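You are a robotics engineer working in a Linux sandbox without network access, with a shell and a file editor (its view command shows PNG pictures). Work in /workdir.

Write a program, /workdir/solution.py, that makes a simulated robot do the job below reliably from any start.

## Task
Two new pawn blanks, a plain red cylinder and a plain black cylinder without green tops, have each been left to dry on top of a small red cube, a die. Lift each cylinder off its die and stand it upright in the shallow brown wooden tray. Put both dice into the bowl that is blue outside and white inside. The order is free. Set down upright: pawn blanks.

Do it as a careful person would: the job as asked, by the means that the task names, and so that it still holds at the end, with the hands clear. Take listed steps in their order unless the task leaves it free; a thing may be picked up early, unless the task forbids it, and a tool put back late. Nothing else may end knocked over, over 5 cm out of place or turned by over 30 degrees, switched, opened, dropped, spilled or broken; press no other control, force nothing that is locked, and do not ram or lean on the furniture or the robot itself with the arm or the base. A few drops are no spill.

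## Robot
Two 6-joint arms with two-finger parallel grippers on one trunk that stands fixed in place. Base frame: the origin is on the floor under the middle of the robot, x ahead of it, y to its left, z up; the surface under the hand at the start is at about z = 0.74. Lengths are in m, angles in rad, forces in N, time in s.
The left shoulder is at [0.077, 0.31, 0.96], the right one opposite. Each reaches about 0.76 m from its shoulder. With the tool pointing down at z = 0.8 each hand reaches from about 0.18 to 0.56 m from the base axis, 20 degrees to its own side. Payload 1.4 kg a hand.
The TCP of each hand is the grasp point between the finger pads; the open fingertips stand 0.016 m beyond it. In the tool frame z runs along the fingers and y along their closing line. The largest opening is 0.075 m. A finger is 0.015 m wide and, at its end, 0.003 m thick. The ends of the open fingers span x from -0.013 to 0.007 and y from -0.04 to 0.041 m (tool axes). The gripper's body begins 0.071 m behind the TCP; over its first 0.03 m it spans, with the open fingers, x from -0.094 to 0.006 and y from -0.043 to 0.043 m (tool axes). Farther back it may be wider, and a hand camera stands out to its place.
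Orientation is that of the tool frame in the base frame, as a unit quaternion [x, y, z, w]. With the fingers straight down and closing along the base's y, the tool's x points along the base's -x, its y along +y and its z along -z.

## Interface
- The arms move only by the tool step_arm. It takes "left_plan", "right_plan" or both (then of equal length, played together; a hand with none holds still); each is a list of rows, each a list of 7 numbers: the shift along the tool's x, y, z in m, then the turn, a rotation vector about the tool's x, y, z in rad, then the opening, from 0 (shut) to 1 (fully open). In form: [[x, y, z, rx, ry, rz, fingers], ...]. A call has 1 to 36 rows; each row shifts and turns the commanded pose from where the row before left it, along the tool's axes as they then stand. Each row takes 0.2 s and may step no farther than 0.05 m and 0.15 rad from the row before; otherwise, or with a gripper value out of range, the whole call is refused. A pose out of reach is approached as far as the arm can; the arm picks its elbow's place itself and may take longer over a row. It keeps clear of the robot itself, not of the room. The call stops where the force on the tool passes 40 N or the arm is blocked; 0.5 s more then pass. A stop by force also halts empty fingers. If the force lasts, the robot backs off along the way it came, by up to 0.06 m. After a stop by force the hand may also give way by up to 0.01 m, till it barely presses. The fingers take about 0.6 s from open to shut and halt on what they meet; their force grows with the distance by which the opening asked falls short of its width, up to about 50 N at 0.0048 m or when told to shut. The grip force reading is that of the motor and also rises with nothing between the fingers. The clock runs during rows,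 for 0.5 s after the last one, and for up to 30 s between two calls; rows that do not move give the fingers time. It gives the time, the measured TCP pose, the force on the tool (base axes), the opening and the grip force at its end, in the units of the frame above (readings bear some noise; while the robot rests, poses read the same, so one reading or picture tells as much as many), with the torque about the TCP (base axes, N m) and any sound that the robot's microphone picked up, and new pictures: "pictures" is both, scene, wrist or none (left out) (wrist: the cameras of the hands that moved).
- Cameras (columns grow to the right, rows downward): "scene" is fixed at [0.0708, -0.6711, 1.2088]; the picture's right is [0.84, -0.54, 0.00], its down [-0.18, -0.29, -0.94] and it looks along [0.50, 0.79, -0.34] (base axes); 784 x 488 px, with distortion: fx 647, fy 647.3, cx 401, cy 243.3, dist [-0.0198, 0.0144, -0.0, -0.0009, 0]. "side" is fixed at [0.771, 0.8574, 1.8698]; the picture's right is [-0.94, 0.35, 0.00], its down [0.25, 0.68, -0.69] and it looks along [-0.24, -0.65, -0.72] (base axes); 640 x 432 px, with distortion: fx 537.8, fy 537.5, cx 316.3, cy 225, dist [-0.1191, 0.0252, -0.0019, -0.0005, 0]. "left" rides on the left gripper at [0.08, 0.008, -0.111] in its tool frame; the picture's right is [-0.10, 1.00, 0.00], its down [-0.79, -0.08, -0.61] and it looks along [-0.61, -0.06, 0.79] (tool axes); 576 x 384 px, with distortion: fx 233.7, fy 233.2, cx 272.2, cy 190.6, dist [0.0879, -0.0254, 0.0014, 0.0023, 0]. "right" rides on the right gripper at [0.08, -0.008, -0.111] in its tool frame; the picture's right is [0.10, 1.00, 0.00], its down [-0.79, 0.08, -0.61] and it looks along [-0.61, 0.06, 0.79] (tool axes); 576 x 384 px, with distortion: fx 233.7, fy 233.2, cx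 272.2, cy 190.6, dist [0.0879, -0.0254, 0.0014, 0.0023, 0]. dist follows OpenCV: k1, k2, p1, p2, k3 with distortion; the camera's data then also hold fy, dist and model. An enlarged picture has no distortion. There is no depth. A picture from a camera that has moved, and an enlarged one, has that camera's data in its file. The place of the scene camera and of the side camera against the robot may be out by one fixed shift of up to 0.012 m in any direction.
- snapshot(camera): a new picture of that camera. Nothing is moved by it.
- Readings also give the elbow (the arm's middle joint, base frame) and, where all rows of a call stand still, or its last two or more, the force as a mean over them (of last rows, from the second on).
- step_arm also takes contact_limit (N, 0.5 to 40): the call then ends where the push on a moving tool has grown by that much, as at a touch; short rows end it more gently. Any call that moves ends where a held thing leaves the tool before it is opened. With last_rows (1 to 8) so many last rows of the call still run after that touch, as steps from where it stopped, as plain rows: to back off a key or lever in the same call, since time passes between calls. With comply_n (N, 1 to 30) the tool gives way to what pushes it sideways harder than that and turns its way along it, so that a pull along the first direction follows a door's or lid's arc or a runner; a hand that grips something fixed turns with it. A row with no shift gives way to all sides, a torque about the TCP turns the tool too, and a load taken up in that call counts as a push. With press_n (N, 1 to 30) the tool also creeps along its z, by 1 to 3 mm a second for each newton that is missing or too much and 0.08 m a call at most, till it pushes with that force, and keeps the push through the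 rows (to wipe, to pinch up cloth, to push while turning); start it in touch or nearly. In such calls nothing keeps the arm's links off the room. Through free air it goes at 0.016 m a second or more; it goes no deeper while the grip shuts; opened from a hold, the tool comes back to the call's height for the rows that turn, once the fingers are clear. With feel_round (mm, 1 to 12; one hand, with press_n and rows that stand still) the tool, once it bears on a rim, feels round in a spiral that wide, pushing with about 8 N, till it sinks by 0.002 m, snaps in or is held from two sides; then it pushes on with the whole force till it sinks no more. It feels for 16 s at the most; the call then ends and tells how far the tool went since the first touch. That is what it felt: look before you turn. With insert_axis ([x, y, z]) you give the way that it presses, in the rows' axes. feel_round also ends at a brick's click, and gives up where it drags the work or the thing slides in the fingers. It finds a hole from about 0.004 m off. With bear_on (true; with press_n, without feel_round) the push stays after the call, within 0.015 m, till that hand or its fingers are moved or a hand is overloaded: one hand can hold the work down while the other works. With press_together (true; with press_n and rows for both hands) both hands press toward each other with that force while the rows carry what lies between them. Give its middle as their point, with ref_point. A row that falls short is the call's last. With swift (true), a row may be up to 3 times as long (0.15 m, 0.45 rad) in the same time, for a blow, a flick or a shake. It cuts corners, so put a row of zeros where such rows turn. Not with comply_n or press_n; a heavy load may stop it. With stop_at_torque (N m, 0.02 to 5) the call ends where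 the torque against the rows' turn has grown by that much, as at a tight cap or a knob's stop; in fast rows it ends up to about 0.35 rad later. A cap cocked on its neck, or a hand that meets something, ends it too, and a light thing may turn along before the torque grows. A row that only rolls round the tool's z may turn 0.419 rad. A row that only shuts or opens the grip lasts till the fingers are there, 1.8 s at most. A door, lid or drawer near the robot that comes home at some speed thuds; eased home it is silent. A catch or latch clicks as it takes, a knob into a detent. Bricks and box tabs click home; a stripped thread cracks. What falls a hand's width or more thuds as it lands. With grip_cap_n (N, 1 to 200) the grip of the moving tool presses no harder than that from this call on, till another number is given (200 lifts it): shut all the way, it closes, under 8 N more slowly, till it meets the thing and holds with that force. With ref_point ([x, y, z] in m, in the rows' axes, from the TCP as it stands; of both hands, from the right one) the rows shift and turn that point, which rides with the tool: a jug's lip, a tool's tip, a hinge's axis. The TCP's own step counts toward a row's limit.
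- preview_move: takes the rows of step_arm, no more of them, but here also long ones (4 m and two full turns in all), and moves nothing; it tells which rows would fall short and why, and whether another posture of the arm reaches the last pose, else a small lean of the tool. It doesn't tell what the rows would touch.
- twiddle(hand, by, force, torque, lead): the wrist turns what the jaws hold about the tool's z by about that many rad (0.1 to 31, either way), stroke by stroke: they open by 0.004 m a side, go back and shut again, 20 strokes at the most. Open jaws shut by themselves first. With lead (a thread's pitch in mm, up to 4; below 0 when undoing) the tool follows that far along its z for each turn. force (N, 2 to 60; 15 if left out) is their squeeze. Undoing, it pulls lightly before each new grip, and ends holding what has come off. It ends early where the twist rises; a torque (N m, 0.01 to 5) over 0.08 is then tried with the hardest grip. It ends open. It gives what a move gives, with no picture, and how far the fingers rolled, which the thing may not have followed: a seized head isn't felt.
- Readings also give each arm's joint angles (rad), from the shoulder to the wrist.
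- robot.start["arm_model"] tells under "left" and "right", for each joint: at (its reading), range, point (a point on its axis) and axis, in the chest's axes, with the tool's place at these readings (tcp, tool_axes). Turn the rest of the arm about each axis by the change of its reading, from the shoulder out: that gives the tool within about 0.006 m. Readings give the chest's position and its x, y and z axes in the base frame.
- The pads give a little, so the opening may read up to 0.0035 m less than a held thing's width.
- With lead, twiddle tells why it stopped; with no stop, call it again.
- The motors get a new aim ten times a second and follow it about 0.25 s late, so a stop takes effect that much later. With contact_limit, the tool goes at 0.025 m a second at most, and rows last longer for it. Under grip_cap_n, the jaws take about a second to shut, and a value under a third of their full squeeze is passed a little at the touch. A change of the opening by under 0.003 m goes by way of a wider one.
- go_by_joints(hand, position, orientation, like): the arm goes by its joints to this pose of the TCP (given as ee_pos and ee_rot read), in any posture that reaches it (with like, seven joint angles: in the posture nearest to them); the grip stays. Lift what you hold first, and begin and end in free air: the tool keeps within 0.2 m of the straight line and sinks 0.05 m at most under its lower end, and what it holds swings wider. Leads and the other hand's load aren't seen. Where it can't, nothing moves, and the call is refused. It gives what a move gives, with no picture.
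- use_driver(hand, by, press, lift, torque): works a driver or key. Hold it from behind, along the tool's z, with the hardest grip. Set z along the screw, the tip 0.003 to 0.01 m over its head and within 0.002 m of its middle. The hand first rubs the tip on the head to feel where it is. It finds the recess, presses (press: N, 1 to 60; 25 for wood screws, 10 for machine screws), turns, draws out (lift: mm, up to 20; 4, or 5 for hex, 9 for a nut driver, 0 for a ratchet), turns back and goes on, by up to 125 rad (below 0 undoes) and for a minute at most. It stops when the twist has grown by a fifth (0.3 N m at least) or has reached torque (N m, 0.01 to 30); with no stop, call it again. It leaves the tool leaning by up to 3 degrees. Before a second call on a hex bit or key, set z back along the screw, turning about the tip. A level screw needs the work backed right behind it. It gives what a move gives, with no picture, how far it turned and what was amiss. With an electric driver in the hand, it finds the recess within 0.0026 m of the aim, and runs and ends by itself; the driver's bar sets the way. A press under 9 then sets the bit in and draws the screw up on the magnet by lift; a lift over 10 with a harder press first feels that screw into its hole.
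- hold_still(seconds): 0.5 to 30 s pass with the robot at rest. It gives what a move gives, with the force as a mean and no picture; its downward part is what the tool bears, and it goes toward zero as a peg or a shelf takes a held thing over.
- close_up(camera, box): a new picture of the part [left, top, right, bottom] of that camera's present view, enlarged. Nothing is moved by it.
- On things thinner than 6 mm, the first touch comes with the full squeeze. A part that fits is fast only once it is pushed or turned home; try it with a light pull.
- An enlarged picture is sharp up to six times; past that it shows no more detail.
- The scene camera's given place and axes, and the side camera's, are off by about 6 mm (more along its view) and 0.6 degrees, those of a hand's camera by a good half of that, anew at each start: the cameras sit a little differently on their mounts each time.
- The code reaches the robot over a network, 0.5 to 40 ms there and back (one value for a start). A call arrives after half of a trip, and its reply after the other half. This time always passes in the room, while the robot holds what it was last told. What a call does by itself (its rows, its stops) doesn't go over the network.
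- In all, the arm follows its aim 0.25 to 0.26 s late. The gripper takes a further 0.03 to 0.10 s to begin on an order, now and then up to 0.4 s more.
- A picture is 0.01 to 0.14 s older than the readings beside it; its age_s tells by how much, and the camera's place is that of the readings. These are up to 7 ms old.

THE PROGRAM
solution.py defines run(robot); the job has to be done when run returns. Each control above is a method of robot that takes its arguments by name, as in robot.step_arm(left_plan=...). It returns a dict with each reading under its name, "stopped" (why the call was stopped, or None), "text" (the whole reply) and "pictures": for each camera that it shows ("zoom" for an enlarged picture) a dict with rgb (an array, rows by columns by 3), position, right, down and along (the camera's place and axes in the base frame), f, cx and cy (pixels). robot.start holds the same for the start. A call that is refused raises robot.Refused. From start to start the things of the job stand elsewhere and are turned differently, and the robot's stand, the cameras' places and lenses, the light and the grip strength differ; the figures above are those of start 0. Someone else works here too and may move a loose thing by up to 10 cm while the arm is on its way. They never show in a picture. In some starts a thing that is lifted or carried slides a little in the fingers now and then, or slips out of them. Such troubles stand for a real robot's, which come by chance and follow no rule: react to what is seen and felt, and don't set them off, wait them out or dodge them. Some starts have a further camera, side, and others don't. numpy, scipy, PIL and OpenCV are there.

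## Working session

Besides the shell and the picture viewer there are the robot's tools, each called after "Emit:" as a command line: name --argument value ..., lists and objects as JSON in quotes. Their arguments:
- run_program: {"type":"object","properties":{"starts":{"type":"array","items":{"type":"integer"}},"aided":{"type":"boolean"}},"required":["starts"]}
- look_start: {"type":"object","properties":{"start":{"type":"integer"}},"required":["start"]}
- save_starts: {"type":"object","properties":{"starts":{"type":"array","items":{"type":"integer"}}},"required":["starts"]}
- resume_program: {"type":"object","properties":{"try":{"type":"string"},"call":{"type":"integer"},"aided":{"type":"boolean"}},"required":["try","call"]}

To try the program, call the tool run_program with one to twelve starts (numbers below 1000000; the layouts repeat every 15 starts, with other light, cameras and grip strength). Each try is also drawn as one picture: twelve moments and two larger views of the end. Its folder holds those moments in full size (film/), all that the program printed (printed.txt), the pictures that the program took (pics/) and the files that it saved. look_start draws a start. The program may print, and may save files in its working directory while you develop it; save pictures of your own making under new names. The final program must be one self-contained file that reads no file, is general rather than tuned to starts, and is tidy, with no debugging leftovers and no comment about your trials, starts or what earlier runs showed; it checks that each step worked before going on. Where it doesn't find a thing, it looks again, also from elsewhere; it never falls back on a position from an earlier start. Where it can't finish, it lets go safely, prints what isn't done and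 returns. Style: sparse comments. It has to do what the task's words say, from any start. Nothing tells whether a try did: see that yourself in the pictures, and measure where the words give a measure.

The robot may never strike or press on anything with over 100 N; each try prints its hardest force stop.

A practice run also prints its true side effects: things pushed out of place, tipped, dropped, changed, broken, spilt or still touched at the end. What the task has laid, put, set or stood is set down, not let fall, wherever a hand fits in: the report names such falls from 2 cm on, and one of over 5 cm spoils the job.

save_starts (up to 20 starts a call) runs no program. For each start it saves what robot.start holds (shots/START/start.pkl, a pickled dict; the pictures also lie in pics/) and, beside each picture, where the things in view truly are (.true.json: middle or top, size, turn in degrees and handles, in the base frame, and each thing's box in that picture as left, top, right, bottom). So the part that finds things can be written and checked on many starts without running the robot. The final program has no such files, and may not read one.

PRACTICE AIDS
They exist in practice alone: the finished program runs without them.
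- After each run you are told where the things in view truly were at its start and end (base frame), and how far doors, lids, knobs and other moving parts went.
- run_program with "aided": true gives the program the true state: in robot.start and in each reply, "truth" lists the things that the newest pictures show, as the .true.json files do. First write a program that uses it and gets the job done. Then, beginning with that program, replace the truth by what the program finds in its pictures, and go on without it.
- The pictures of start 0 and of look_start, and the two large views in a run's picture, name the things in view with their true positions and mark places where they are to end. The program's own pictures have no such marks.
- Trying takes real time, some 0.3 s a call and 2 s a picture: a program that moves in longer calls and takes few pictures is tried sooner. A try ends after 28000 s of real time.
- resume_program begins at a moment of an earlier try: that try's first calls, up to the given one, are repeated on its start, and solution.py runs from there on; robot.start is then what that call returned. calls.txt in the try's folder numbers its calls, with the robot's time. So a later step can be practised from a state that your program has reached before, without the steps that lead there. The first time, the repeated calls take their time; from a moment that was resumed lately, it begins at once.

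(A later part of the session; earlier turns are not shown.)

View /workdir/v/m1.png

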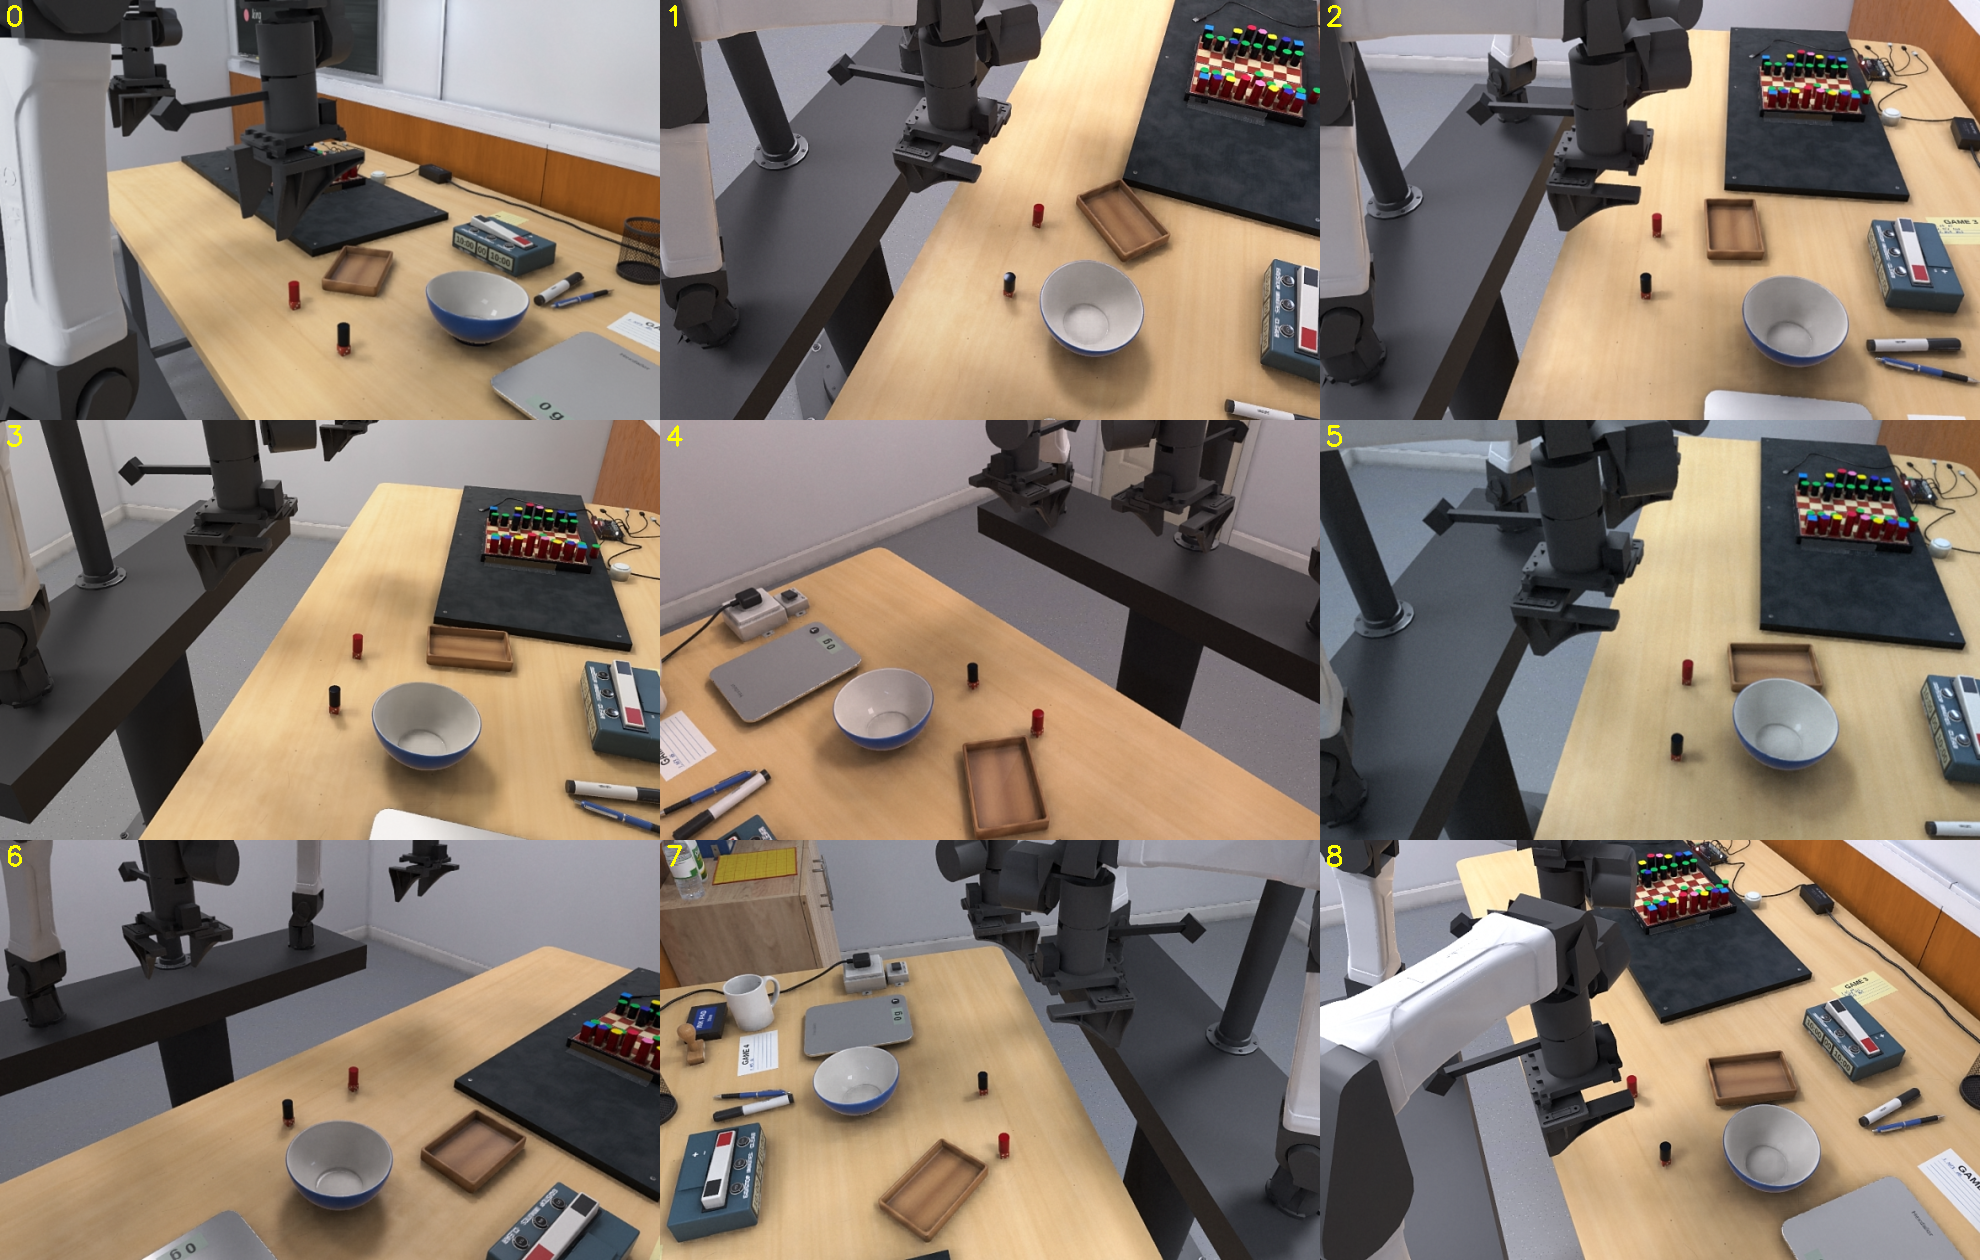

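View /workdir/v/m2.png

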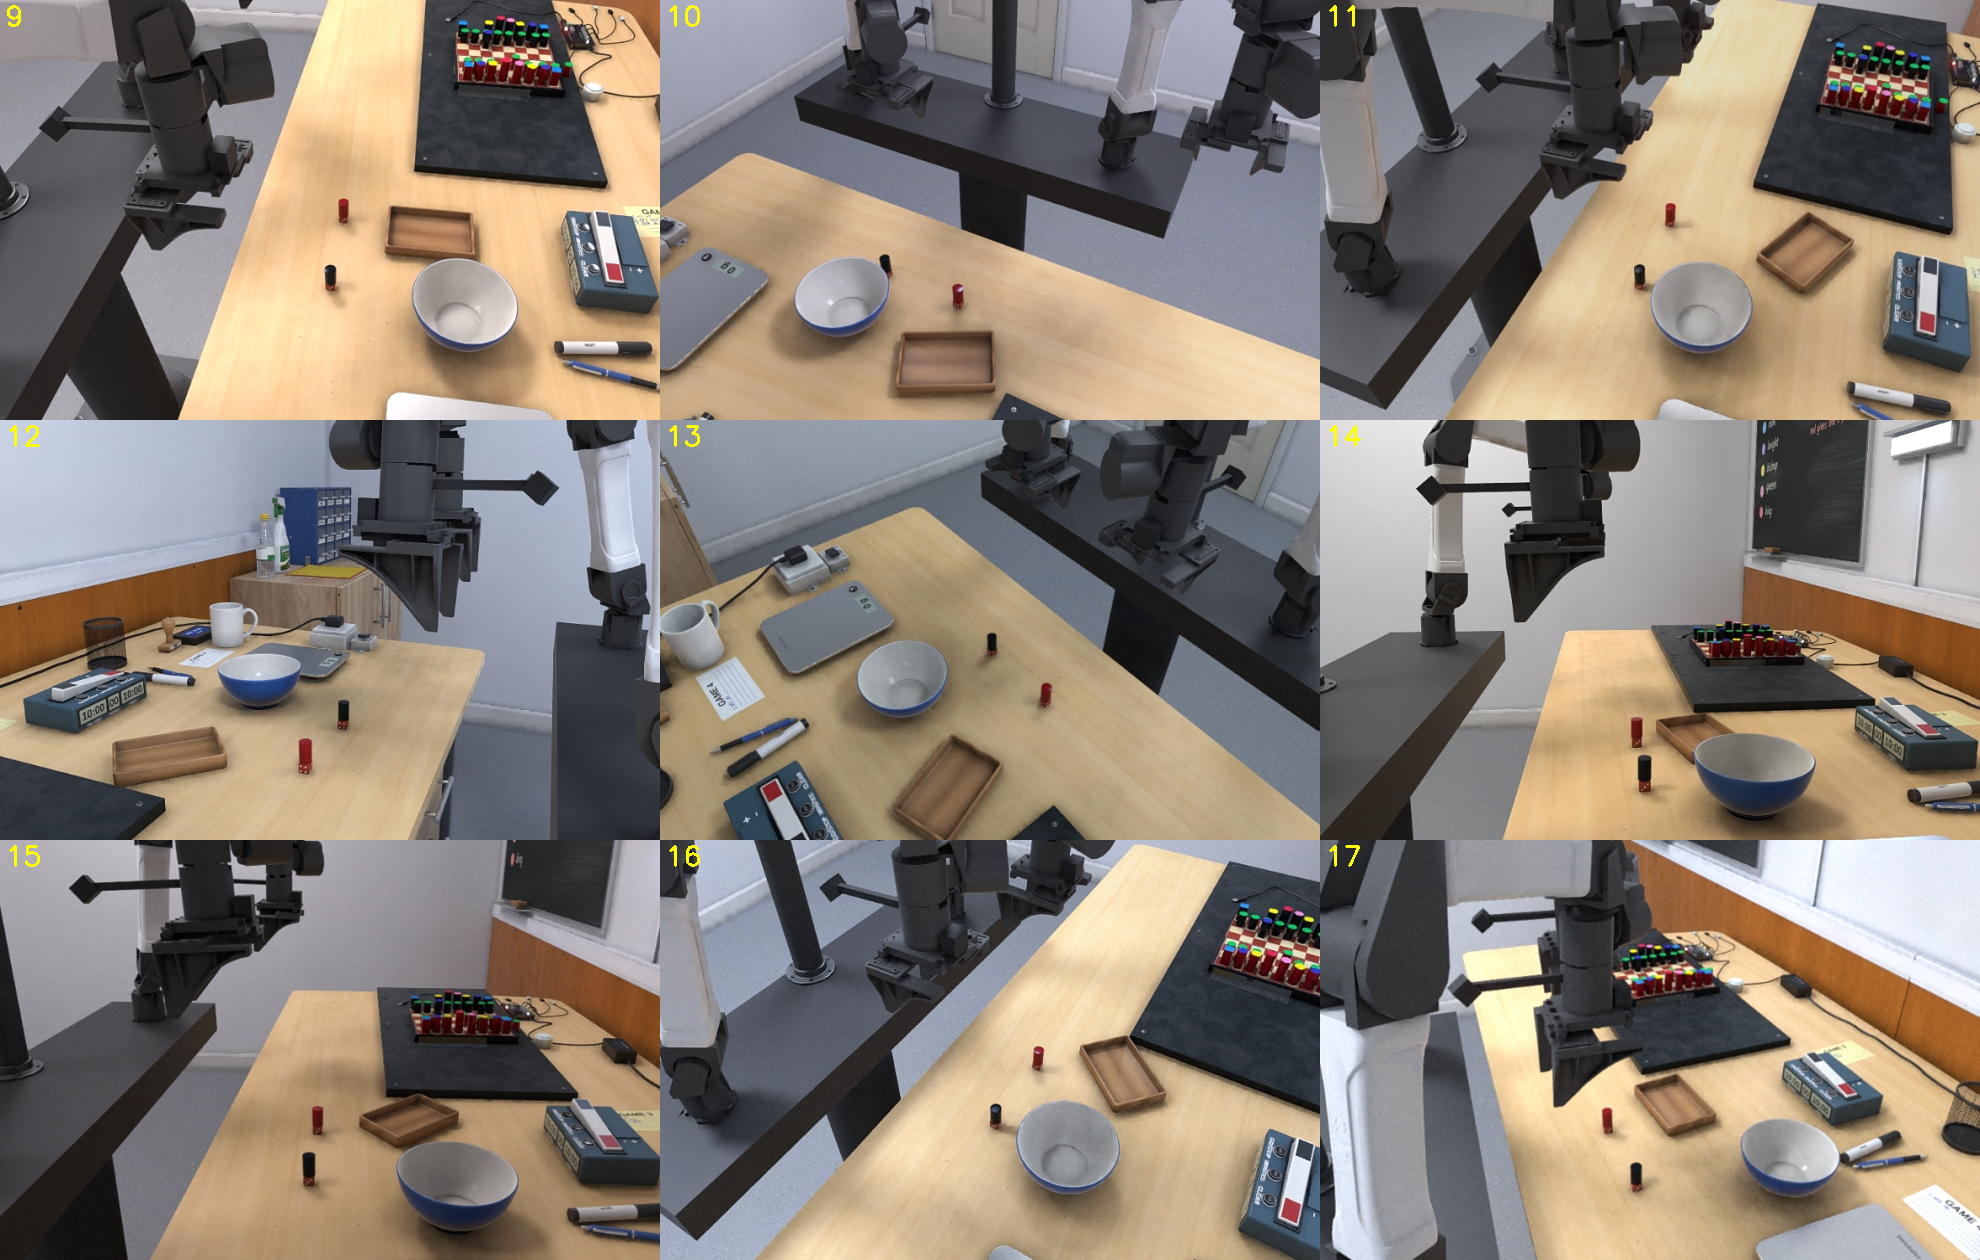

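View /workdir/v/m3.png

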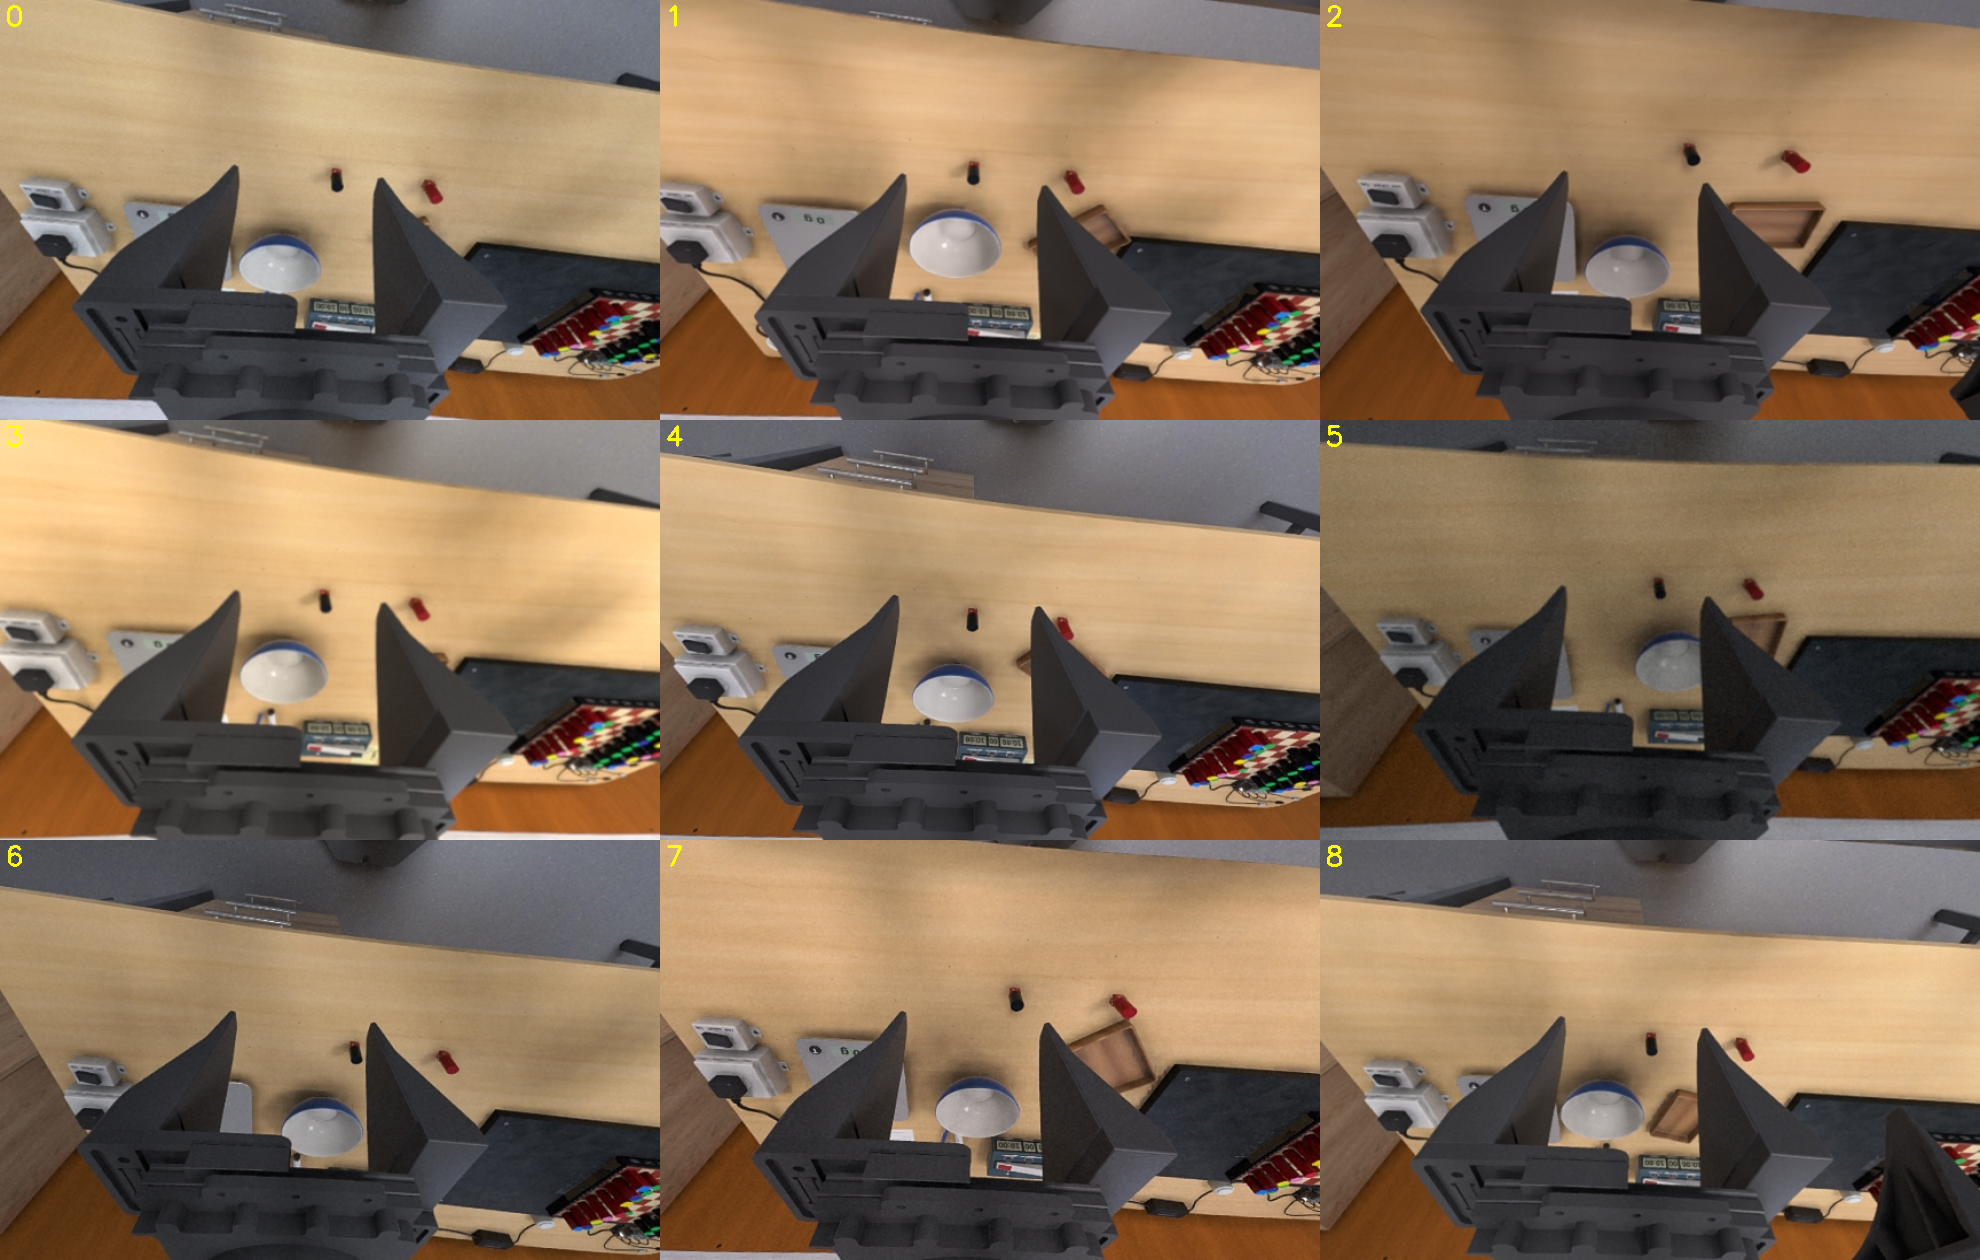

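```bash
cd /workdir && cat > kin.py <<'E'
import numpy as np,pickle
from scipy.spatial.transform import Rotation as Rot
from scipy.optimize import least_squares
def fk(m,q,chest=np.array([0,0,0.96])):
    R=np.eye(3);t=np.zeros(3)
    for a,p,d in zip(m['axis'],m['point'],np.array(q)-m['at']):
        a=np.array(a);p=np.array(p)
        if not a.any(): continue
        Q=Rot.from_rotvec(a/np.linalg.norm(a)*d).as_matrix()
        t=t+R@(p-Q@p);R=R@Q
    return chest+t+R@m['tcp'],R@np.array(m['tool_axes']).T
def toolR(head,tilt):
    return Rot.from_euler('z',head).as_matrix()@Rot.from_euler('y',np.pi-tilt).as_matrix()
def ik(m,p,R,q0=None):
    idx=[0,1,3,4,5,6];rg=np.array(m['range'])[idx]
    def full(x):
        q=np.zeros(7);q[idx]=x;return q
    def f(x):
        a,B=fk(m,full(x));return np.r_[a-p,0.2*Rot.from_matrix(B@R.T).as_rotvec()]
    r=least_squares(f,np.array(m['at'] if q0 is None else q0)[idx],bounds=(rg[:,0],rg[:,1]))
    return full(r.x),np.linalg.norm(r.fun)
if __name__=='__main__':
    d=pickle.load(open('shots/0/start.pkl','rb'));m=d['arm_model']['left']
    print(toolR(0,.5))
    for p in [(0.705,0.18,0.765),(0.64,0.15,0.765),(0.48,-0.1,0.775),(0.38,0.1,0.775)]:
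        p=np.array(p);az=np.arctan2(p[1]-.3,p[0]-.06);print(p,np.hypot(p[0]-.06,p[1]-.3))
        for dh in [-135,-120,-90,-60,-30,0,30,60,90,120,135]:
            ok=[]
            for t in range(-40,61,5):
                q,e=ik(m,p,toolR(az+np.radians(dh),np.radians(t)))
                if e<5e-4: ok.append(t)
            print('  ',dh,ok)
E
python3 kin.py
cat > camerr.py <<'E'
import json,pickle,numpy as np,cv2
from scipy.spatial.transform import Rotation as Rot
from scipy.optimize import least_squares
def proj(c,P,R=None,t=None):
    R=np.array([c['right'],c['down'],c['along']]) if R is None else R
    t=np.array(c['position']) if t is None else t
    X=(np.atleast_2d(P)-t)@R.T
    x=X[:,0]/X[:,2];y=X[:,1]/X[:,2];r=x*x+y*y
    k1,k2,p1,p2,k3=c.get('dist',[0]*5)
    g=1+k1*r+k2*r*r
    return np.c_[c['f']*(x*g+2*p1*x*y+p2*(r+2*x*x))+c['cx'],c.get('fy',c['f'])*(y*g+p1*(r+2*y*y)+2*p2*x*y)+c['cy']]
if __name__=='__main__':
  for s in range(20):
    d=pickle.load(open(f'shots/{s}/start.pkl','rb'))
    out=f'{s}'
    for cam in d['pictures']:
        c=d['pictures'][cam]
        th=[t for t in json.load(open(f'shots/{s}/pics/000_{cam}.true.json'))['things'] if 'box' in t and t['name'] in('pawn blank','dice') and 0<t['box'][0]<560]
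        if not th: continue
        e=[proj(c,t['centre'])[0]-np.reshape(t['box'],(2,2)).mean(0) for t in th]
        out+=f'  {cam} {np.round(np.degrees(np.mean(e,0)/c["f"]),1)}'
    print(out)
E
python3 camerr.py
```

```text
[[-0.87758256  0.          0.47942554]
 [ 0.          1.          0.        ]
 [-0.47942554  0.         -0.87758256]]
[0.705 0.18  0.765] 0.6560678318588712
   -135 []
   -120 []
   -90 []
   -60 []
   -30 [45, 50, 55, 60]
   0 [40, 45, 50, 55, 60]
   30 [45, 50, 55, 60]
   60 []
   90 []
   120 []
   135 []
[0.64  0.15  0.765] 0.5990826320300064
   -135 []
   -120 [-40, -35, -30]
   -90 []
   -60 [45, 50, 55, 60]
   -30 [30, 35, 40, 45, 50, 55, 60]
   0 [30, 35, 40, 45, 50, 55, 60]
   30 [30, 35, 40, 45, 50, 55, 60]
   60 [45, 50, 55, 60]
   90 []
   120 [-40, -35, -30]
   135 []
[ 0.48  -0.1    0.775] 0.58
   -135 []
   -120 [-40, -35, -30, -25, -20, -15]
   -90 []
   -60 [35, 40, 45, 50, 55, 60]
   -30 [25, 30, 35, 40, 45, 50, 55, 60]
   0 [25, 30, 35, 40, 45, 50, 55, 60]
   30 [25, 30, 35, 40, 45, 50, 55, 60]
   60 [35, 40, 45, 50, 55, 60]
   90 []
   120 [-40, -35, -30, -25, -20, -15]
   135 []
[0.38  0.1   0.775] 0.37735924528226417
   -135 []
   -120 [-40, -35, -30, -25, -20, -15, -10, -5, 0, 5]
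   -90 [-40, -35, -30, -25, -20, -15, -10, -5, 0, 5, 10, 15, 20, 25, 30, 35, 40, 45, 50, 55]
   -60 [-40, -35, -30, -25, -20, -15, -10, -5, 0, 5, 10, 15, 20, 25, 30, 35, 40, 45, 50, 55, 60]
   -30 [-25, -20, -15, -10, -5, 0, 5, 10, 15, 20, 25, 30, 35, 40, 45, 50, 55, 60]
   0 [-25, -20, -15, -10, -5, 0, 5, 10, 15, 20, 25, 30, 35, 40, 45, 50, 55, 60]
   30 [-25, -20, -15, -10, -5, 0, 5, 10, 15, 20, 25, 30, 35, 40, 45, 50, 55, 60]
   60 [-40, -35, -30, -25, -20, -15, -10, -5, 0, 5, 10, 15, 20, 25, 30, 35, 40, 45, 50, 55, 60]
   90 [-40, -35, -30, -25, -20, -15, -10, -5, 0, 5, 10, 15, 20, 25, 30, 35, 40, 45, 50, 55]
   120 [-40, -35, -30, -25, -20, -15, -10, -5, 0, 5]
   135 []
0  scene [-0.8  0.1]  right [1.3 1.3]  left [ 1.  -2.5]  side [ 0.5 -0.3]
1  scene [ 0.5 -0.5]  right [-0.1 -0.5]  left [-6.   2.4]  side [ 0.4 -0.4]
2  scene [-0.2 -1.1]  right [ 0.5 -1.6]  left [1.8 0. ]  side [0.3 0.1]
3  scene [-0.   0.1]  right [3.2 1.9]  left [-2.2 -0.7]  side [-0.  -0.7]
4  scene [ 0.4 -0.3]  right [1.3 0.1]  left [ 2.5 -2. ]  side [-0.2 -0.5]
5  scene [-0.3 -0.4]  right [-0.7  3. ]  left [ 1.7 -0.9]  side [-0.2 -0.3]
6  scene [-0.3 -0.9]  right [-0.2 -2.2]  left [-0.3  1.5]  side [-0.1  0.1]
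7  scene [ 0.5 -0.6]  right [-1.6  0.3]  left [-0.9 -0.8]  side [ 0.1 -0.3]
8  scene [ 0.1 -0.6]  right [-0.6  0.3]  left [-0.  -1.8]  side [-0.3 -0.2]
9  scene [0.1 0.1]  right [-2.5  0.4]  left [2.9 1.2]  side [-0.2 -0.3]
10  scene [ 0.1 -1.2]  right [-2.3 -0.3]  left [0.6 2.5]  side [ 0.  -0.3]
11  scene [-0.7 -0.2]  right [-1.4 -1.8]  left [2.  0.1]  side [ 0.6 -0.2]
12  scene [ 0.3 -0.7]  right [-2.7 -1.9]  left [ 1.  -0.4]  side [-0.2 -0.4]
13  scene [-0.1  0.3]  right [-2.7 -2.1]  left [-0.8  3.7]  side [-0.3  0. ]
14  scene [0.1 0. ]  right [3.  3.9]  left [2.8 2.1]  side [-0.1 -0.3]
15  scene [ 0.3 -0.7]  right [0.5 1. ]  left [ 2.1 -2.3]  side [-0.3 -0.1]
16  scene [ 0.1 -0.4]  right [-0.1 -0.2]  left [ 0.8 -2.5]  side [-0.5 -0.7]
17  scene [ 0.7 -1.1]  right [-0.2 -1.7]  left [ 0.4 -0.8]  side [ 0. -0.]
18  scene [0.8 0.2]  right [4.4 1.9]  left [-0.8  0.3]  side [-0.1  0.2]
19  scene [ 0.1 -0.1]  right [0.8 1.4]  left [-5.  -1.4]  side [ 0.3 -0.1]
```

```bash
cd /workdir && cat > solution.py <<'E'
import numpy as np, pickle
from scipy.spatial.transform import Rotation as Rot
np.set_printoptions(precision=4,suppress=True,linewidth=160)
def toolR(head,tilt):
    return Rot.from_euler('z',head).as_matrix()@Rot.from_euler('y',np.pi-tilt).as_matrix()
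LOG=[]
class Arm:
    def __init__(s,robot,h):
        s.r=robot;s.h=h;s.read(robot.start);s.cp=s.p.copy();s.cR=s.R.copy();s.g=1
    def read(s,o):
        s.o=o;s.p=np.array(o[s.h+'_ee_pos']);s.R=Rot.from_quat(o[s.h+'_ee_rot']).as_matrix()
    def go(s,p=None,R=None,g=None,step=0.03,extra=0,tag='',**kw):
        p=s.cp if p is None else np.array(p);R=s.cR if R is None else R
        if g is not None:s.g=g
        rv=Rot.from_matrix(s.cR.T@R).as_rotvec()
        n=int(max(1,np.ceil(np.linalg.norm(p-s.cp)/step),np.ceil(np.linalg.norm(rv)/0.12)))
        rows=[];Q=s.cR.copy()
        for i in range(n):
            rows.append([*(Q.T@(p-s.cp)/n),*(rv/n),s.g]);Q=Q@Rot.from_rotvec(rv/n).as_matrix()
        rows+=[[0]*6+[s.g]]*extra
        o=s.r.step_arm(**{s.h+'_plan':[[float(x) for x in r] for r in rows]},**kw)
        s.cp=p;s.cR=R;s.read(o);LOG.append((tag,o))
        print(tag,'t',o['t'],'cmd',p,'err mm',(s.p-p)*1e3,'deg',np.degrees(Rot.from_matrix(s.R@R.T).as_rotvec()).round(2),'F',o[s.h+'_wrist_force'],'w',o[s.h+'_gripper_width'],o[s.h+'_grip_force'],o['stopped'])
        return o
def run(robot):
    T=robot.start['truth']
    print(type(T),T if not isinstance(T,list) else T[:2])
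    cyl=sorted([np.array(t['centre']) for t in T if t['name']=='pawn blank'],key=lambda p:-p[1])[0]
    A=Arm(robot,'left')
    az=np.arctan2(cyl[1]-.3,cyl[0]-.06);R=toolR(az,np.radians(35))
    o=A.go(cyl+[0,0,.15],R,tag='hi',pictures='both')
    print(o['text'])
    for i in range(3):A.go(tag='zero')
    A.go(cyl+[0,0,.06],g=0.6,tag='pre',pictures='wrist')
    o=robot.close_up(camera='left',box=[192,100,384,228]);LOG.append(('zoom',o));print(o['text']);print({k:(v.shape if k=='rgb' else v) for k,v in o['pictures']['zoom'].items()})
    for ax in range(3):
        for sg in (1,-1,-1,1):
            for i in range(4):
                d=np.zeros(3);d[ax]=sg*0.0015
                A.go(A.cp+d,tag=f'small{ax}{sg}')
    A.go(g=0,extra=3,tag='shut',pictures='wrist')
    o=robot.close_up(camera='left',box=[232,130,328,194]);LOG.append(('zoom',o));print({k:(v.shape if k=='rgb' else v) for k,v in o['pictures']['zoom'].items()})
    A.go(g=0.6,extra=3,tag='open')
    A.go(cyl+[0,0,.012],step=0.01,tag='at',pictures='both')
    o=robot.close_up(camera='left',box=[192,100,384,228]);LOG.append(('zoom',o))
    o=robot.close_up(camera='scene',box=[290,280,420,380]);LOG.append(('zoom',o));print({k:(v.shape if k=='rgb' else v) for k,v in o['pictures']['zoom'].items()})
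    pickle.dump(LOG,open('log.pkl','wb'))
E
```

```text
(no output)
```

Emit:
run_program --starts '[0]' --aided true

```text
start 0: the program ran to its end; ended at 47 s after 60 calls; force stops 0; side effects: none; picture: runs/002_start0/film.png
truly, at the start (base frame, m): pawn blank middle [0.43, 0.05, 0.771], turned -90.0 degrees; piece tray top [0.586, 0.088, 0.745], turned 41.0 degrees; pawn blank middle [0.43, -0.1, 0.771], turned -90.0 degrees; dice middle [0.43, 0.05, 0.748], turned -90.0 degrees; bowl middle [0.623, -0.167, 0.774], turned 15.0 degrees; dice middle [0.43, -0.1, 0.748], turned -90.0 degrees; chess rook middle [0.655, 0.498, 0.795], turned -91.0 degrees; kitchen scale tare button middle [0.559, -0.41, 0.759], slid to -0.0 (shut 0.0, open 0.002); chess pawn middle [0.654, 0.529, 0.793], turned -98.0 degrees
truly, at the end (base frame, m): pawn blank middle [0.43, 0.05, 0.771], turned -90.0 degrees; piece tray top [0.586, 0.088, 0.745], turned 41.0 degrees; pawn blank middle [0.43, -0.1, 0.771], turned -90.0 degrees; dice middle [0.43, 0.05, 0.748], turned -90.0 degrees; bowl middle [0.623, -0.167, 0.774], turned 15.0 degrees; dice middle [0.43, -0.1, 0.748], turned -90.0 degrees; piece tray middle [0.586, 0.088, 0.751], turned 41.0 degrees; clock start key middle [0.836, 0.045, 0.787], slid to -0.0 (shut 0.0, open 0.002); clock minutes key middle [0.836, 0.0, 0.787], slid to -0.0 (shut 0.0, open 0.002); clock clear key middle [0.836, -0.045, 0.787], slid to -0.0 (shut 0.0, open 0.002); clock rocker middle [0.863, 0.0, 0.787], turned to 6.0 degrees (shut -6.0, open 6.0); kitchen scale tare button middle [0.559, -0.41, 0.759], slid to -0.0 (shut 0.0, open 0.002); chess clock middle [0.87, 0.0, 0.764], turned -90.0 degrees
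truly, parts that move: kitchen scale tare button slides from 0 (shut) to 2 (open) mm: -0 at the start, -0 to -0 on the way, -0 at the end; clock start key slides from 0 (shut) to 2 (open) mm: -0 at the start, -0 to -0 on the way, -0 at the end; clock minutes key slides from 0 (shut) to 2 (open) mm: -0 at the start, -0 to -0 on the way, -0 at the end; clock clear key slides from 0 (shut) to 2 (open) mm: -0 at the start, -0 to -0 on the way, -0 at the end; clock rocker turns from -6 (shut) to 6 (open) degrees: 6 at the start, 6 to 6 on the way, 6 at the end
.43  0.05  0.837] err mm [-1.2 -0.4 -5.1] deg [ 0.11  0.64 -0.14] F [0.9, -1.3, -2.2] w 0.0449 0.0 None
small2-1 t 33.8 cmd [0.43   0.05   0.8355] err mm [-1.1 -0.4 -3.8] deg [ 0.15  0.77 -0.11] F [-0.7, -0.6, -1.0] w 0.0449 0.0 None
small2-1 t 34.5 cmd [0.43  0.05  0.834] err mm [-1.1 -0.4 -2.2] deg [ 0.11  0.64 -0.14] F [0.3, -0.5, -1.0] w 0.0449 0.0 None
small2-1 t 35.4 cmd [0.43   0.05   0.8325] err mm [-0.3 -0.6 -0.7] deg [ 0.08  0.53 -0.13] F [-1.8, 1.6, -0.3] w 0.0449 0.0 None
small2-1 t 36.1 cmd [0.43  0.05  0.831] err mm [ 0.  -0.7  0.9] deg [ 0.05  0.43 -0.12] F [0.9, -0.9, 0.2] w 0.0449 0.0 None
small2-1 t 36.9 cmd [0.43   0.05   0.8295] err mm [ 0.8 -1.9  3. ] deg [-0.27  0.14 -0.18] F [1.6, -0.3, 1.1] w 0.0449 0.0 None
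small2-1 t 37.6 cmd [0.43  0.05  0.828] err mm [ 1.6 -1.9  3.8] deg [-0.34  0.02 -0.1 ] F [-0.6, -0.8, 2.8] w 0.0449 0.1 None
small2-1 t 38.3 cmd [0.43   0.05   0.8265] err mm [ 1.5 -2.   5.4] deg [-0.34  0.02 -0.1 ] F [-0.2, -0.6, 1.8] w 0.0449 0.1 None
small2-1 t 39.0 cmd [0.43  0.05  0.825] err mm [ 1.9 -2.1  6.1] deg [-0.37 -0.09 -0.09] F [-1.0, 0.3, 3.4] w 0.0449 0.1 None
small21 t 39.7 cmd [0.43   0.05   0.8265] err mm [ 1.1 -1.8  4.2] deg [-0.34  0.02 -0.1 ] F [-1.4, 2.1, 1.6] w 0.0449 0.0 None
small21 t 40.4 cmd [0.43  0.05  0.828] err mm [ 1.2 -1.7  2.9] deg [-0.34  0.02 -0.1 ] F [0.5, -0.3, 0.5] w 0.0449 0.0 None
small21 t 41.2 cmd [0.43   0.05   0.8295] err mm [ 1.2 -1.5  1.3] deg [-0.34  0.02 -0.1 ] F [-2.4, 0.4, 1.2] w 0.0449 0.1 None
small21 t 41.9 cmd [0.43  0.05  0.831] err mm [ 0.3 -1.1 -0.5] deg [-0.13  0.22 -0.16] F [-1.6, 0.9, 0.6] w 0.0449 0.1 None
shut t 43.4 cmd [0.43  0.05  0.831] err mm [ 0.5 -0.8 -0.5] deg [-0.06  0.2  -0.02] F [0.1, -0.6, 0.1] w 0.0 38.7 None
{'position': array([0.3282, 0.1288, 0.8744]), 'right': array([0.6231, 0.7801, 0.0559]), 'down': array([ 0.2   , -0.228 ,  0.9529]), 'along': array([ 0.7561, -0.5826, -0.2981]), 'f': 1406.8, 'cx': 241.8, 'cy': 363.6, 'age_s': 0.034, 'rgb': (384, 576, 3)}
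open t 45.1 cmd [0.43  0.05  0.831] err mm [ 0.6 -0.7 -0.5] deg [-0.06  0.2  -0.02] F [-0.5, -0.3, -0.6] w 0.0452 0.1 None
at t 46.7 cmd [0.43  0.05  0.783] err mm [ 2.2 -2.5  5.9] deg [-0.44 -0.3  -0.07] F [0.2, -0.9, 2.7] w 0.0452 0.0 None
{'position': array([ 0.0708, -0.6711,  1.2088]), 'right': array([ 0.8444, -0.5358,  0.    ]), 'down': array([-0.184 , -0.29  , -0.9392]), 'along': array([ 0.5032,  0.793 , -0.3434]), 'f': 3158.6, 'cx': 616.5, 'cy': -179.4, 'age_s': 0.034, 'rgb': (488, 784, 3)}
```

```bash
cd /workdir && ls runs/002_start0 runs/002_start0/pics; cut -c1-900 runs/002_start0/printed.txt | head -70 | sed 's/ None$//' | awk '{print}' | cut -c1-330; head -3 runs/002_start0/calls.txt | cut -c1-300
```

```text
runs/002_start0:
calls.txt
film
film.png
log.pkl
pics
printed.txt
solution.py

runs/002_start0/pics:
000_left.json
000_left.png
000_right.json
000_right.png
000_scene.json
000_scene.png
000_side.json
000_side.png
001_left.json
001_left.png
001_scene.json
001_scene.png
005_left.json
005_left.png
006_zoom.json
006_zoom.png
062_left.json
062_left.png
063_zoom.json
063_zoom.png
066_left.json
066_left.png
066_scene.json
066_scene.png
067_zoom.json
067_zoom.png
068_zoom.json
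068_zoom.png
<class 'list'> [{'name': 'pawn blank', 'centre': [0.43, 0.05, 0.771], 'size': [0.018, 0.018, 0.029], 'yaw': -90.0, 'tilt': 0, 'foot_top_z': [0.756, 0.785]}, {'name': 'piece tray', 'top': [0.586, 0.088, 0.745], 'size': [0.136, 0.086], 'yaw': 41.0}]
hi t 3.6 cmd [0.43  0.05  0.921] err mm [-2.1  0.7  1.7] deg [ 0.15  0.4  -0.08] F [0.5, 0.4, 1.2] w 0.0749 0.1
t: 3.6
left_ee_pos: [0.4279, 0.0507, 0.9227]
left_ee_rot: [0.28, 0.913, -0.088, 0.284]
left_wrist_force: [0.5, 0.4, 1.2]
left_ft_torque: [0.03, 0.1, 0.04]
left_gripper_width: 0.0749
left_grip_force: 0.1
left_joint angles: [0.593, 0.309, 0.0, 1.765, 0.463, 1.567, 0.0]
left_elbow: [0.1431, 0.2442, 1.211]
right_ee_pos: [0.2909, -0.1613, 0.9989]
right_ee_rot: [-0.001, 1.0, 0.003, -0.002]
right_wrist_force: [0.3, 0.8, 0.1]
right_ft_torque: [0.02, -0.01, -0.02]
right_gripper_width: 0.0749
right_grip_force: 0.1
right_joint angles: [0.464, 0.14, 0.0, 1.602, 1.401, 1.564, 0.463]
right_elbow: [0.111, -0.275, 1.2209]
left joints allow a turn about the tool's z of: [2.094, -2.094]
chest position: [-0.0, 0.0002, 0.9601]
chest axes: [[1.0, 0.0, 0.0], [0.0, 1.0, 0.0], [0.0, 0.0, 1.0]]
zero t 4.3 cmd [0.43  0.05  0.921] err mm [-1.4  0.3  1.7] deg [-0.06  0.2  -0.02] F [-2.1, 2.3, -0.5] w 0.0749 0.0
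zero t 5.0 cmd [0.43  0.05  0.921] err mm [-1.4  0.3  1.7] deg [-0.06  0.2  -0.02] F [-2.3, 1.7, -0.4] w 0.0749 0.1
zero t 5.8 cmd [0.43  0.05  0.921] err mm [-1.4  0.2  1.7] deg [-0.06  0.2  -0.02] F [-2.6, 1.3, -0.1] w 0.0749 0.1
pre t 7.1 cmd [0.43  0.05  0.831] err mm [ 0.4 -1.2  7.2] deg [-0.41 -0.19 -0.08] F [-2.8, 1.8, 1.7] w 0.0449 0.2
3.02 times; it has an f, cx and cy of its own
{'position': array([0.328 , 0.1284, 0.8812]), 'right': array([0.6226, 0.7807, 0.0549]), 'down': array([ 0.1938, -0.2218,  0.9556]), 'along': array([ 0.7583, -0.5842, -0.2894]), 'f': 706.0, 'cx': 242.8, 'cy': 271.2, 'age_s': 0.022, 'rgb': (384, 576, 3)}
small01 t 7.8 cmd [0.4315 0.05   0.831 ] err mm [-1.3  0.1  3.2] deg [-0.19  0.27  0.08] F [-3.2, 2.3, 0.3] w 0.0449 0.1
small01 t 8.6 cmd [0.433 0.05  0.831] err mm [-2.8  0.6  1.9] deg [-0.15  0.37  0.07] F [-1.8, -0.4, -0.6] w 0.0449 0.0
small01 t 9.3 cmd [0.4345 0.05   0.831 ] err mm [-3.5  0.9  1. ] deg [-0.05  0.34  0.1 ] F [-6.2, 3.5, 1.0] w 0.0449 0.0
small01 t 10.0 cmd [0.436 0.05  0.831] err mm [-2.  -0.1  2.5] deg [-0.12  0.1   0.09] F [-4.0, 2.0, 0.2] w 0.0449 0.0
small0-1 t 10.7 cmd [0.4345 0.05   0.831 ] err mm [-0.7 -0.5  2.6] deg [-0.23  0.02 -0.04] F [-1.0, 1.3, -0.2] w 0.0449 0.2
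small0-1 t 11.4 cmd [0.433 0.05  0.831] err mm [ 1.  -0.3  2.7] deg [-0.16 -0.    0.1 ] F [-0.3, 0.0, 0.2] w 0.0449 0.1
small0-1 t 12.2 cmd [0.4315 0.05   0.831 ] err mm [ 2.  -0.6  2.5] deg [-0.09  0.09 -0.01] F [1.5, -1.3, 1.1] w 0.0449 0.1
small0-1 t 12.9 cmd [0.43  0.05  0.831] err mm [1.6 0.3 0.7] deg [ 0.02  0.32 -0.11] F [3.4, -2.7, -0.8] w 0.0449 0.0
small0-1 t 13.6 cmd [0.4285 0.05   0.831 ] err mm [ 1.5  0.7 -0.7] deg [ 0.19  0.5  -0.09] F [2.7, -1.5, 0.9] w 0.0449 0.1
small0-1 t 14.3 cmd [0.427 0.05  0.831] err mm [ 0.4  1.5 -3.2] deg [ 0.29  0.73 -0.19] F [2.9, -1.9, -0.4] w 0.0449 0.1
small0-1 t 15.0 cmd [0.4255 0.05   0.831 ] err mm [ 1.   1.3 -3.5] deg [ 0.29  0.73 -0.19] F [4.7, -2.2, -0.5] w 0.0449 0.1
small0-1 t 15.8 cmd [0.424 0.05  0.831] err mm [ 0.8  1.8 -4.7] deg [ 0.39  0.93 -0.31] F [3.5, -1.5, -0.4] w 0.0449 0.1
small01 t 16.5 cmd [0.4255 0.05   0.831 ] err mm [-0.6  2.  -4.8] deg [ 0.39  0.93 -0.31] F [2.0, -1.1, -0.9] w 0.0449 0.1
small01 t 17.2 cmd [0.427 0.05  0.831] err mm [-2.1  1.9 -4.8] deg [ 0.39  0.93 -0.31] F [0.5, 1.0, 0.2] w 0.0449 0.0
small01 t 17.9 cmd [0.4285 0.05   0.831 ] err mm [-3.   3.  -4.8] deg [ 0.43  0.92 -0.07] F [-0.9, 1.2, -0.8] w 0.0449 0.0
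small01 t 18.6 cmd [0.43  0.05  0.831] err mm [-3.   2.5 -4. ] deg [ 0.26  0.74 -0.08] F [-1.0, 0.6, -0.3] w 0.0449 0.1
small11 t 19.4 cmd [0.43   0.0515 0.831 ] err mm [-2.8  1.2 -3.8] deg [0.33 0.72 0.06] F [-0.9, -0.1, -0.9] w 0.0449 0.1
small11 t 20.1 cmd [0.43  0.053 0.831] err mm [-2.5  0.6 -3.7] deg [0.33 0.72 0.06] F [0.6, -1.5, -0.9] w 0.0449 0.0
small11 t 20.8 cmd [0.43   0.0545 0.831 ] err mm [-1.8 -0.4 -3.6] deg [0.33 0.72 0.06] F [0.2, -1.4, -0.9] w 0.0449 0.0
small11 t 21.5 cmd [0.43  0.056 0.831] err mm [-1.7 -1.1 -3.6] deg [0.33 0.72 0.06] F [1.8, -3.0, 0.0] w 0.0449 0.1
small1-1 t 22.2 cmd [0.43   0.0545 0.831 ] err mm [-1.9  0.1 -3.6] deg [0.33 0.72 0.06] F [0.5, -1.0, -1.1] w 0.0449 0.1
small1-1 t 23.0 cmd [0.43  0.053 0.831] err mm [-1.9  1.5 -3.7] deg [0.33 0.72 0.06] F [-0.8, 0.7, -1.6] w 0.0449 0.0
small1-1 t 23.7 cmd [0.43   0.0515 0.831 ] err mm [-2.   2.1 -3.6] deg [ 0.26  0.74 -0.08] F [-0.4, 0.7, 0.0] w 0.0449 0.1
small1-1 t 24.4 cmd [0.43  0.05  0.831] err mm [-1.8  2.5 -2.8] deg [ 0.33  0.6  -0.04] F [-3.0, 2.7, -0.9] w 0.0449 0.0
small1-1 t 25.1 cmd [0.43   0.0485 0.831 ] err mm [-0.9  2.9 -1.5] deg [ 0.08  0.42 -0.22] F [-2.8, 1.7, -1.0] w 0.0449 0.0
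small1-1 t 25.8 cmd [0.43  0.047 0.831] err mm [-1.2  2.4 -1. ] deg [ 0.07  0.38 -0.25] F [-2.5, 3.4, 0.2] w 0.0449 0.0
small1-1 t 26.6 cmd [0.43   0.0455 0.831 ] err mm [-0.4  2.4  0.4] deg [-0.1   0.21 -0.27] F [-1.9, 2.6, -0.7] w 0.0449 0.1
small1-1 t 27.3 cmd [0.43  0.044 0.831] err mm [1.2 1.6 2.4] deg [-0.28 -0.   -0.31] F [-3.3, 3.2, -0.1] w 0.0449 0.0
small11 t 28.0 cmd [0.43   0.0455 0.831 ] err mm [1.1 0.  2.3] deg [-0.28 -0.   -0.31] F [-1.1, 2.0, 3.2] w 0.0449 0.1
small11 t 28.7 cmd [0.43  0.047 0.831] err mm [ 1.3 -1.2  2.5] deg [-0.28 -0.   -0.31] F [-0.7, 0.3, 0.1] w 0.0449 0.0
small11 t 29.4 cmd [0.43   0.0485 0.831 ] err mm [ 1.7 -2.1  2.5] deg [-0.31  0.01 -0.21] F [0.6, 0.5, 0.9] w 0.0449 0.0
small11 t 30.2 cmd [0.43  0.05  0.831] err mm [ 1.1 -2.3  1.6] deg [-0.16  0.11 -0.15] F [0.9, -0.9, 1.2] w 0.0449 0.0
small21 t 30.9 cmd [0.43   0.05   0.8325] err mm [ 1.1 -2.3  0.2] deg [-0.16  0.11 -0.15] F [0.7, -1.9, 0.2] w 0.0449 0.0
small21 t 31.6 cmd [0.43  0.05  0.834] err mm [ 0.8 -2.  -1.4] deg [-0.13  0.22 -0.16] F [1.5, -1.3, -0.6] w 0.0449 0.0
small21 t 32.3 cmd [0.43   0.05   0.8355] err mm [-0.1 -0.8 -3.2] deg [-0.06  0.46 -0.15] F [1.3, -0.8, -1.1] w 0.0449 0.0
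small21 t 33.0 cmd [0.43  0.05  0.837] err mm [-1.2 -0.4 -5.1] deg [ 0.11  0.64 -0.14] F [0.9, -1.3, -2.2] w 0.0449 0.0
small2-1 t 33.8 cmd [0.43   0.05   0.8355] err mm [-1.1 -0.4 -3.8] deg [ 0.15  0.77 -0.11] F [-0.7, -0.6, -1.0] w 0.0449 0.0
small2-1 t 34.5 cmd [0.43  0.05  0.834] err mm [-1.1 -0.4 -2.2] deg [ 0.11  0.64 -0.14] F [0.3, -0.5, -1.0] w 0.0449 0.0
small2-1 t 35.4 cmd [0.43   0.05   0.8325] err mm [-0.3 -0.6 -0.7] deg [ 0.08  0.53 -0.13] F [-1.8, 1.6, -0.3] w 0.0449 0.0
small2-1 t 36.1 cmd [0.43  0.05  0.831] err mm [ 0.  -0.7  0.9] deg [ 0.05  0.43 -0.12] F [0.9, -0.9, 0.2] w 0.0449 0.0
small2-1 t 36.9 cmd [0.43   0.05   0.8295] err mm [ 0.8 -1.9  3. ] deg [-0.27  0.14 -0.18] F [1.6, -0.3, 1.1] w 0.0449 0.0
small2-1 t 37.6 cmd [0.43  0.05  0.828] err mm [ 1.6 -1.9  3.8] deg [-0.34  0.02 -0.1 ] F [-0.6, -0.8, 2.8] w 0.0449 0.1
1 3.6 s step_arm
2 4.3 s step_arm
3 5.0 s step_arm
```

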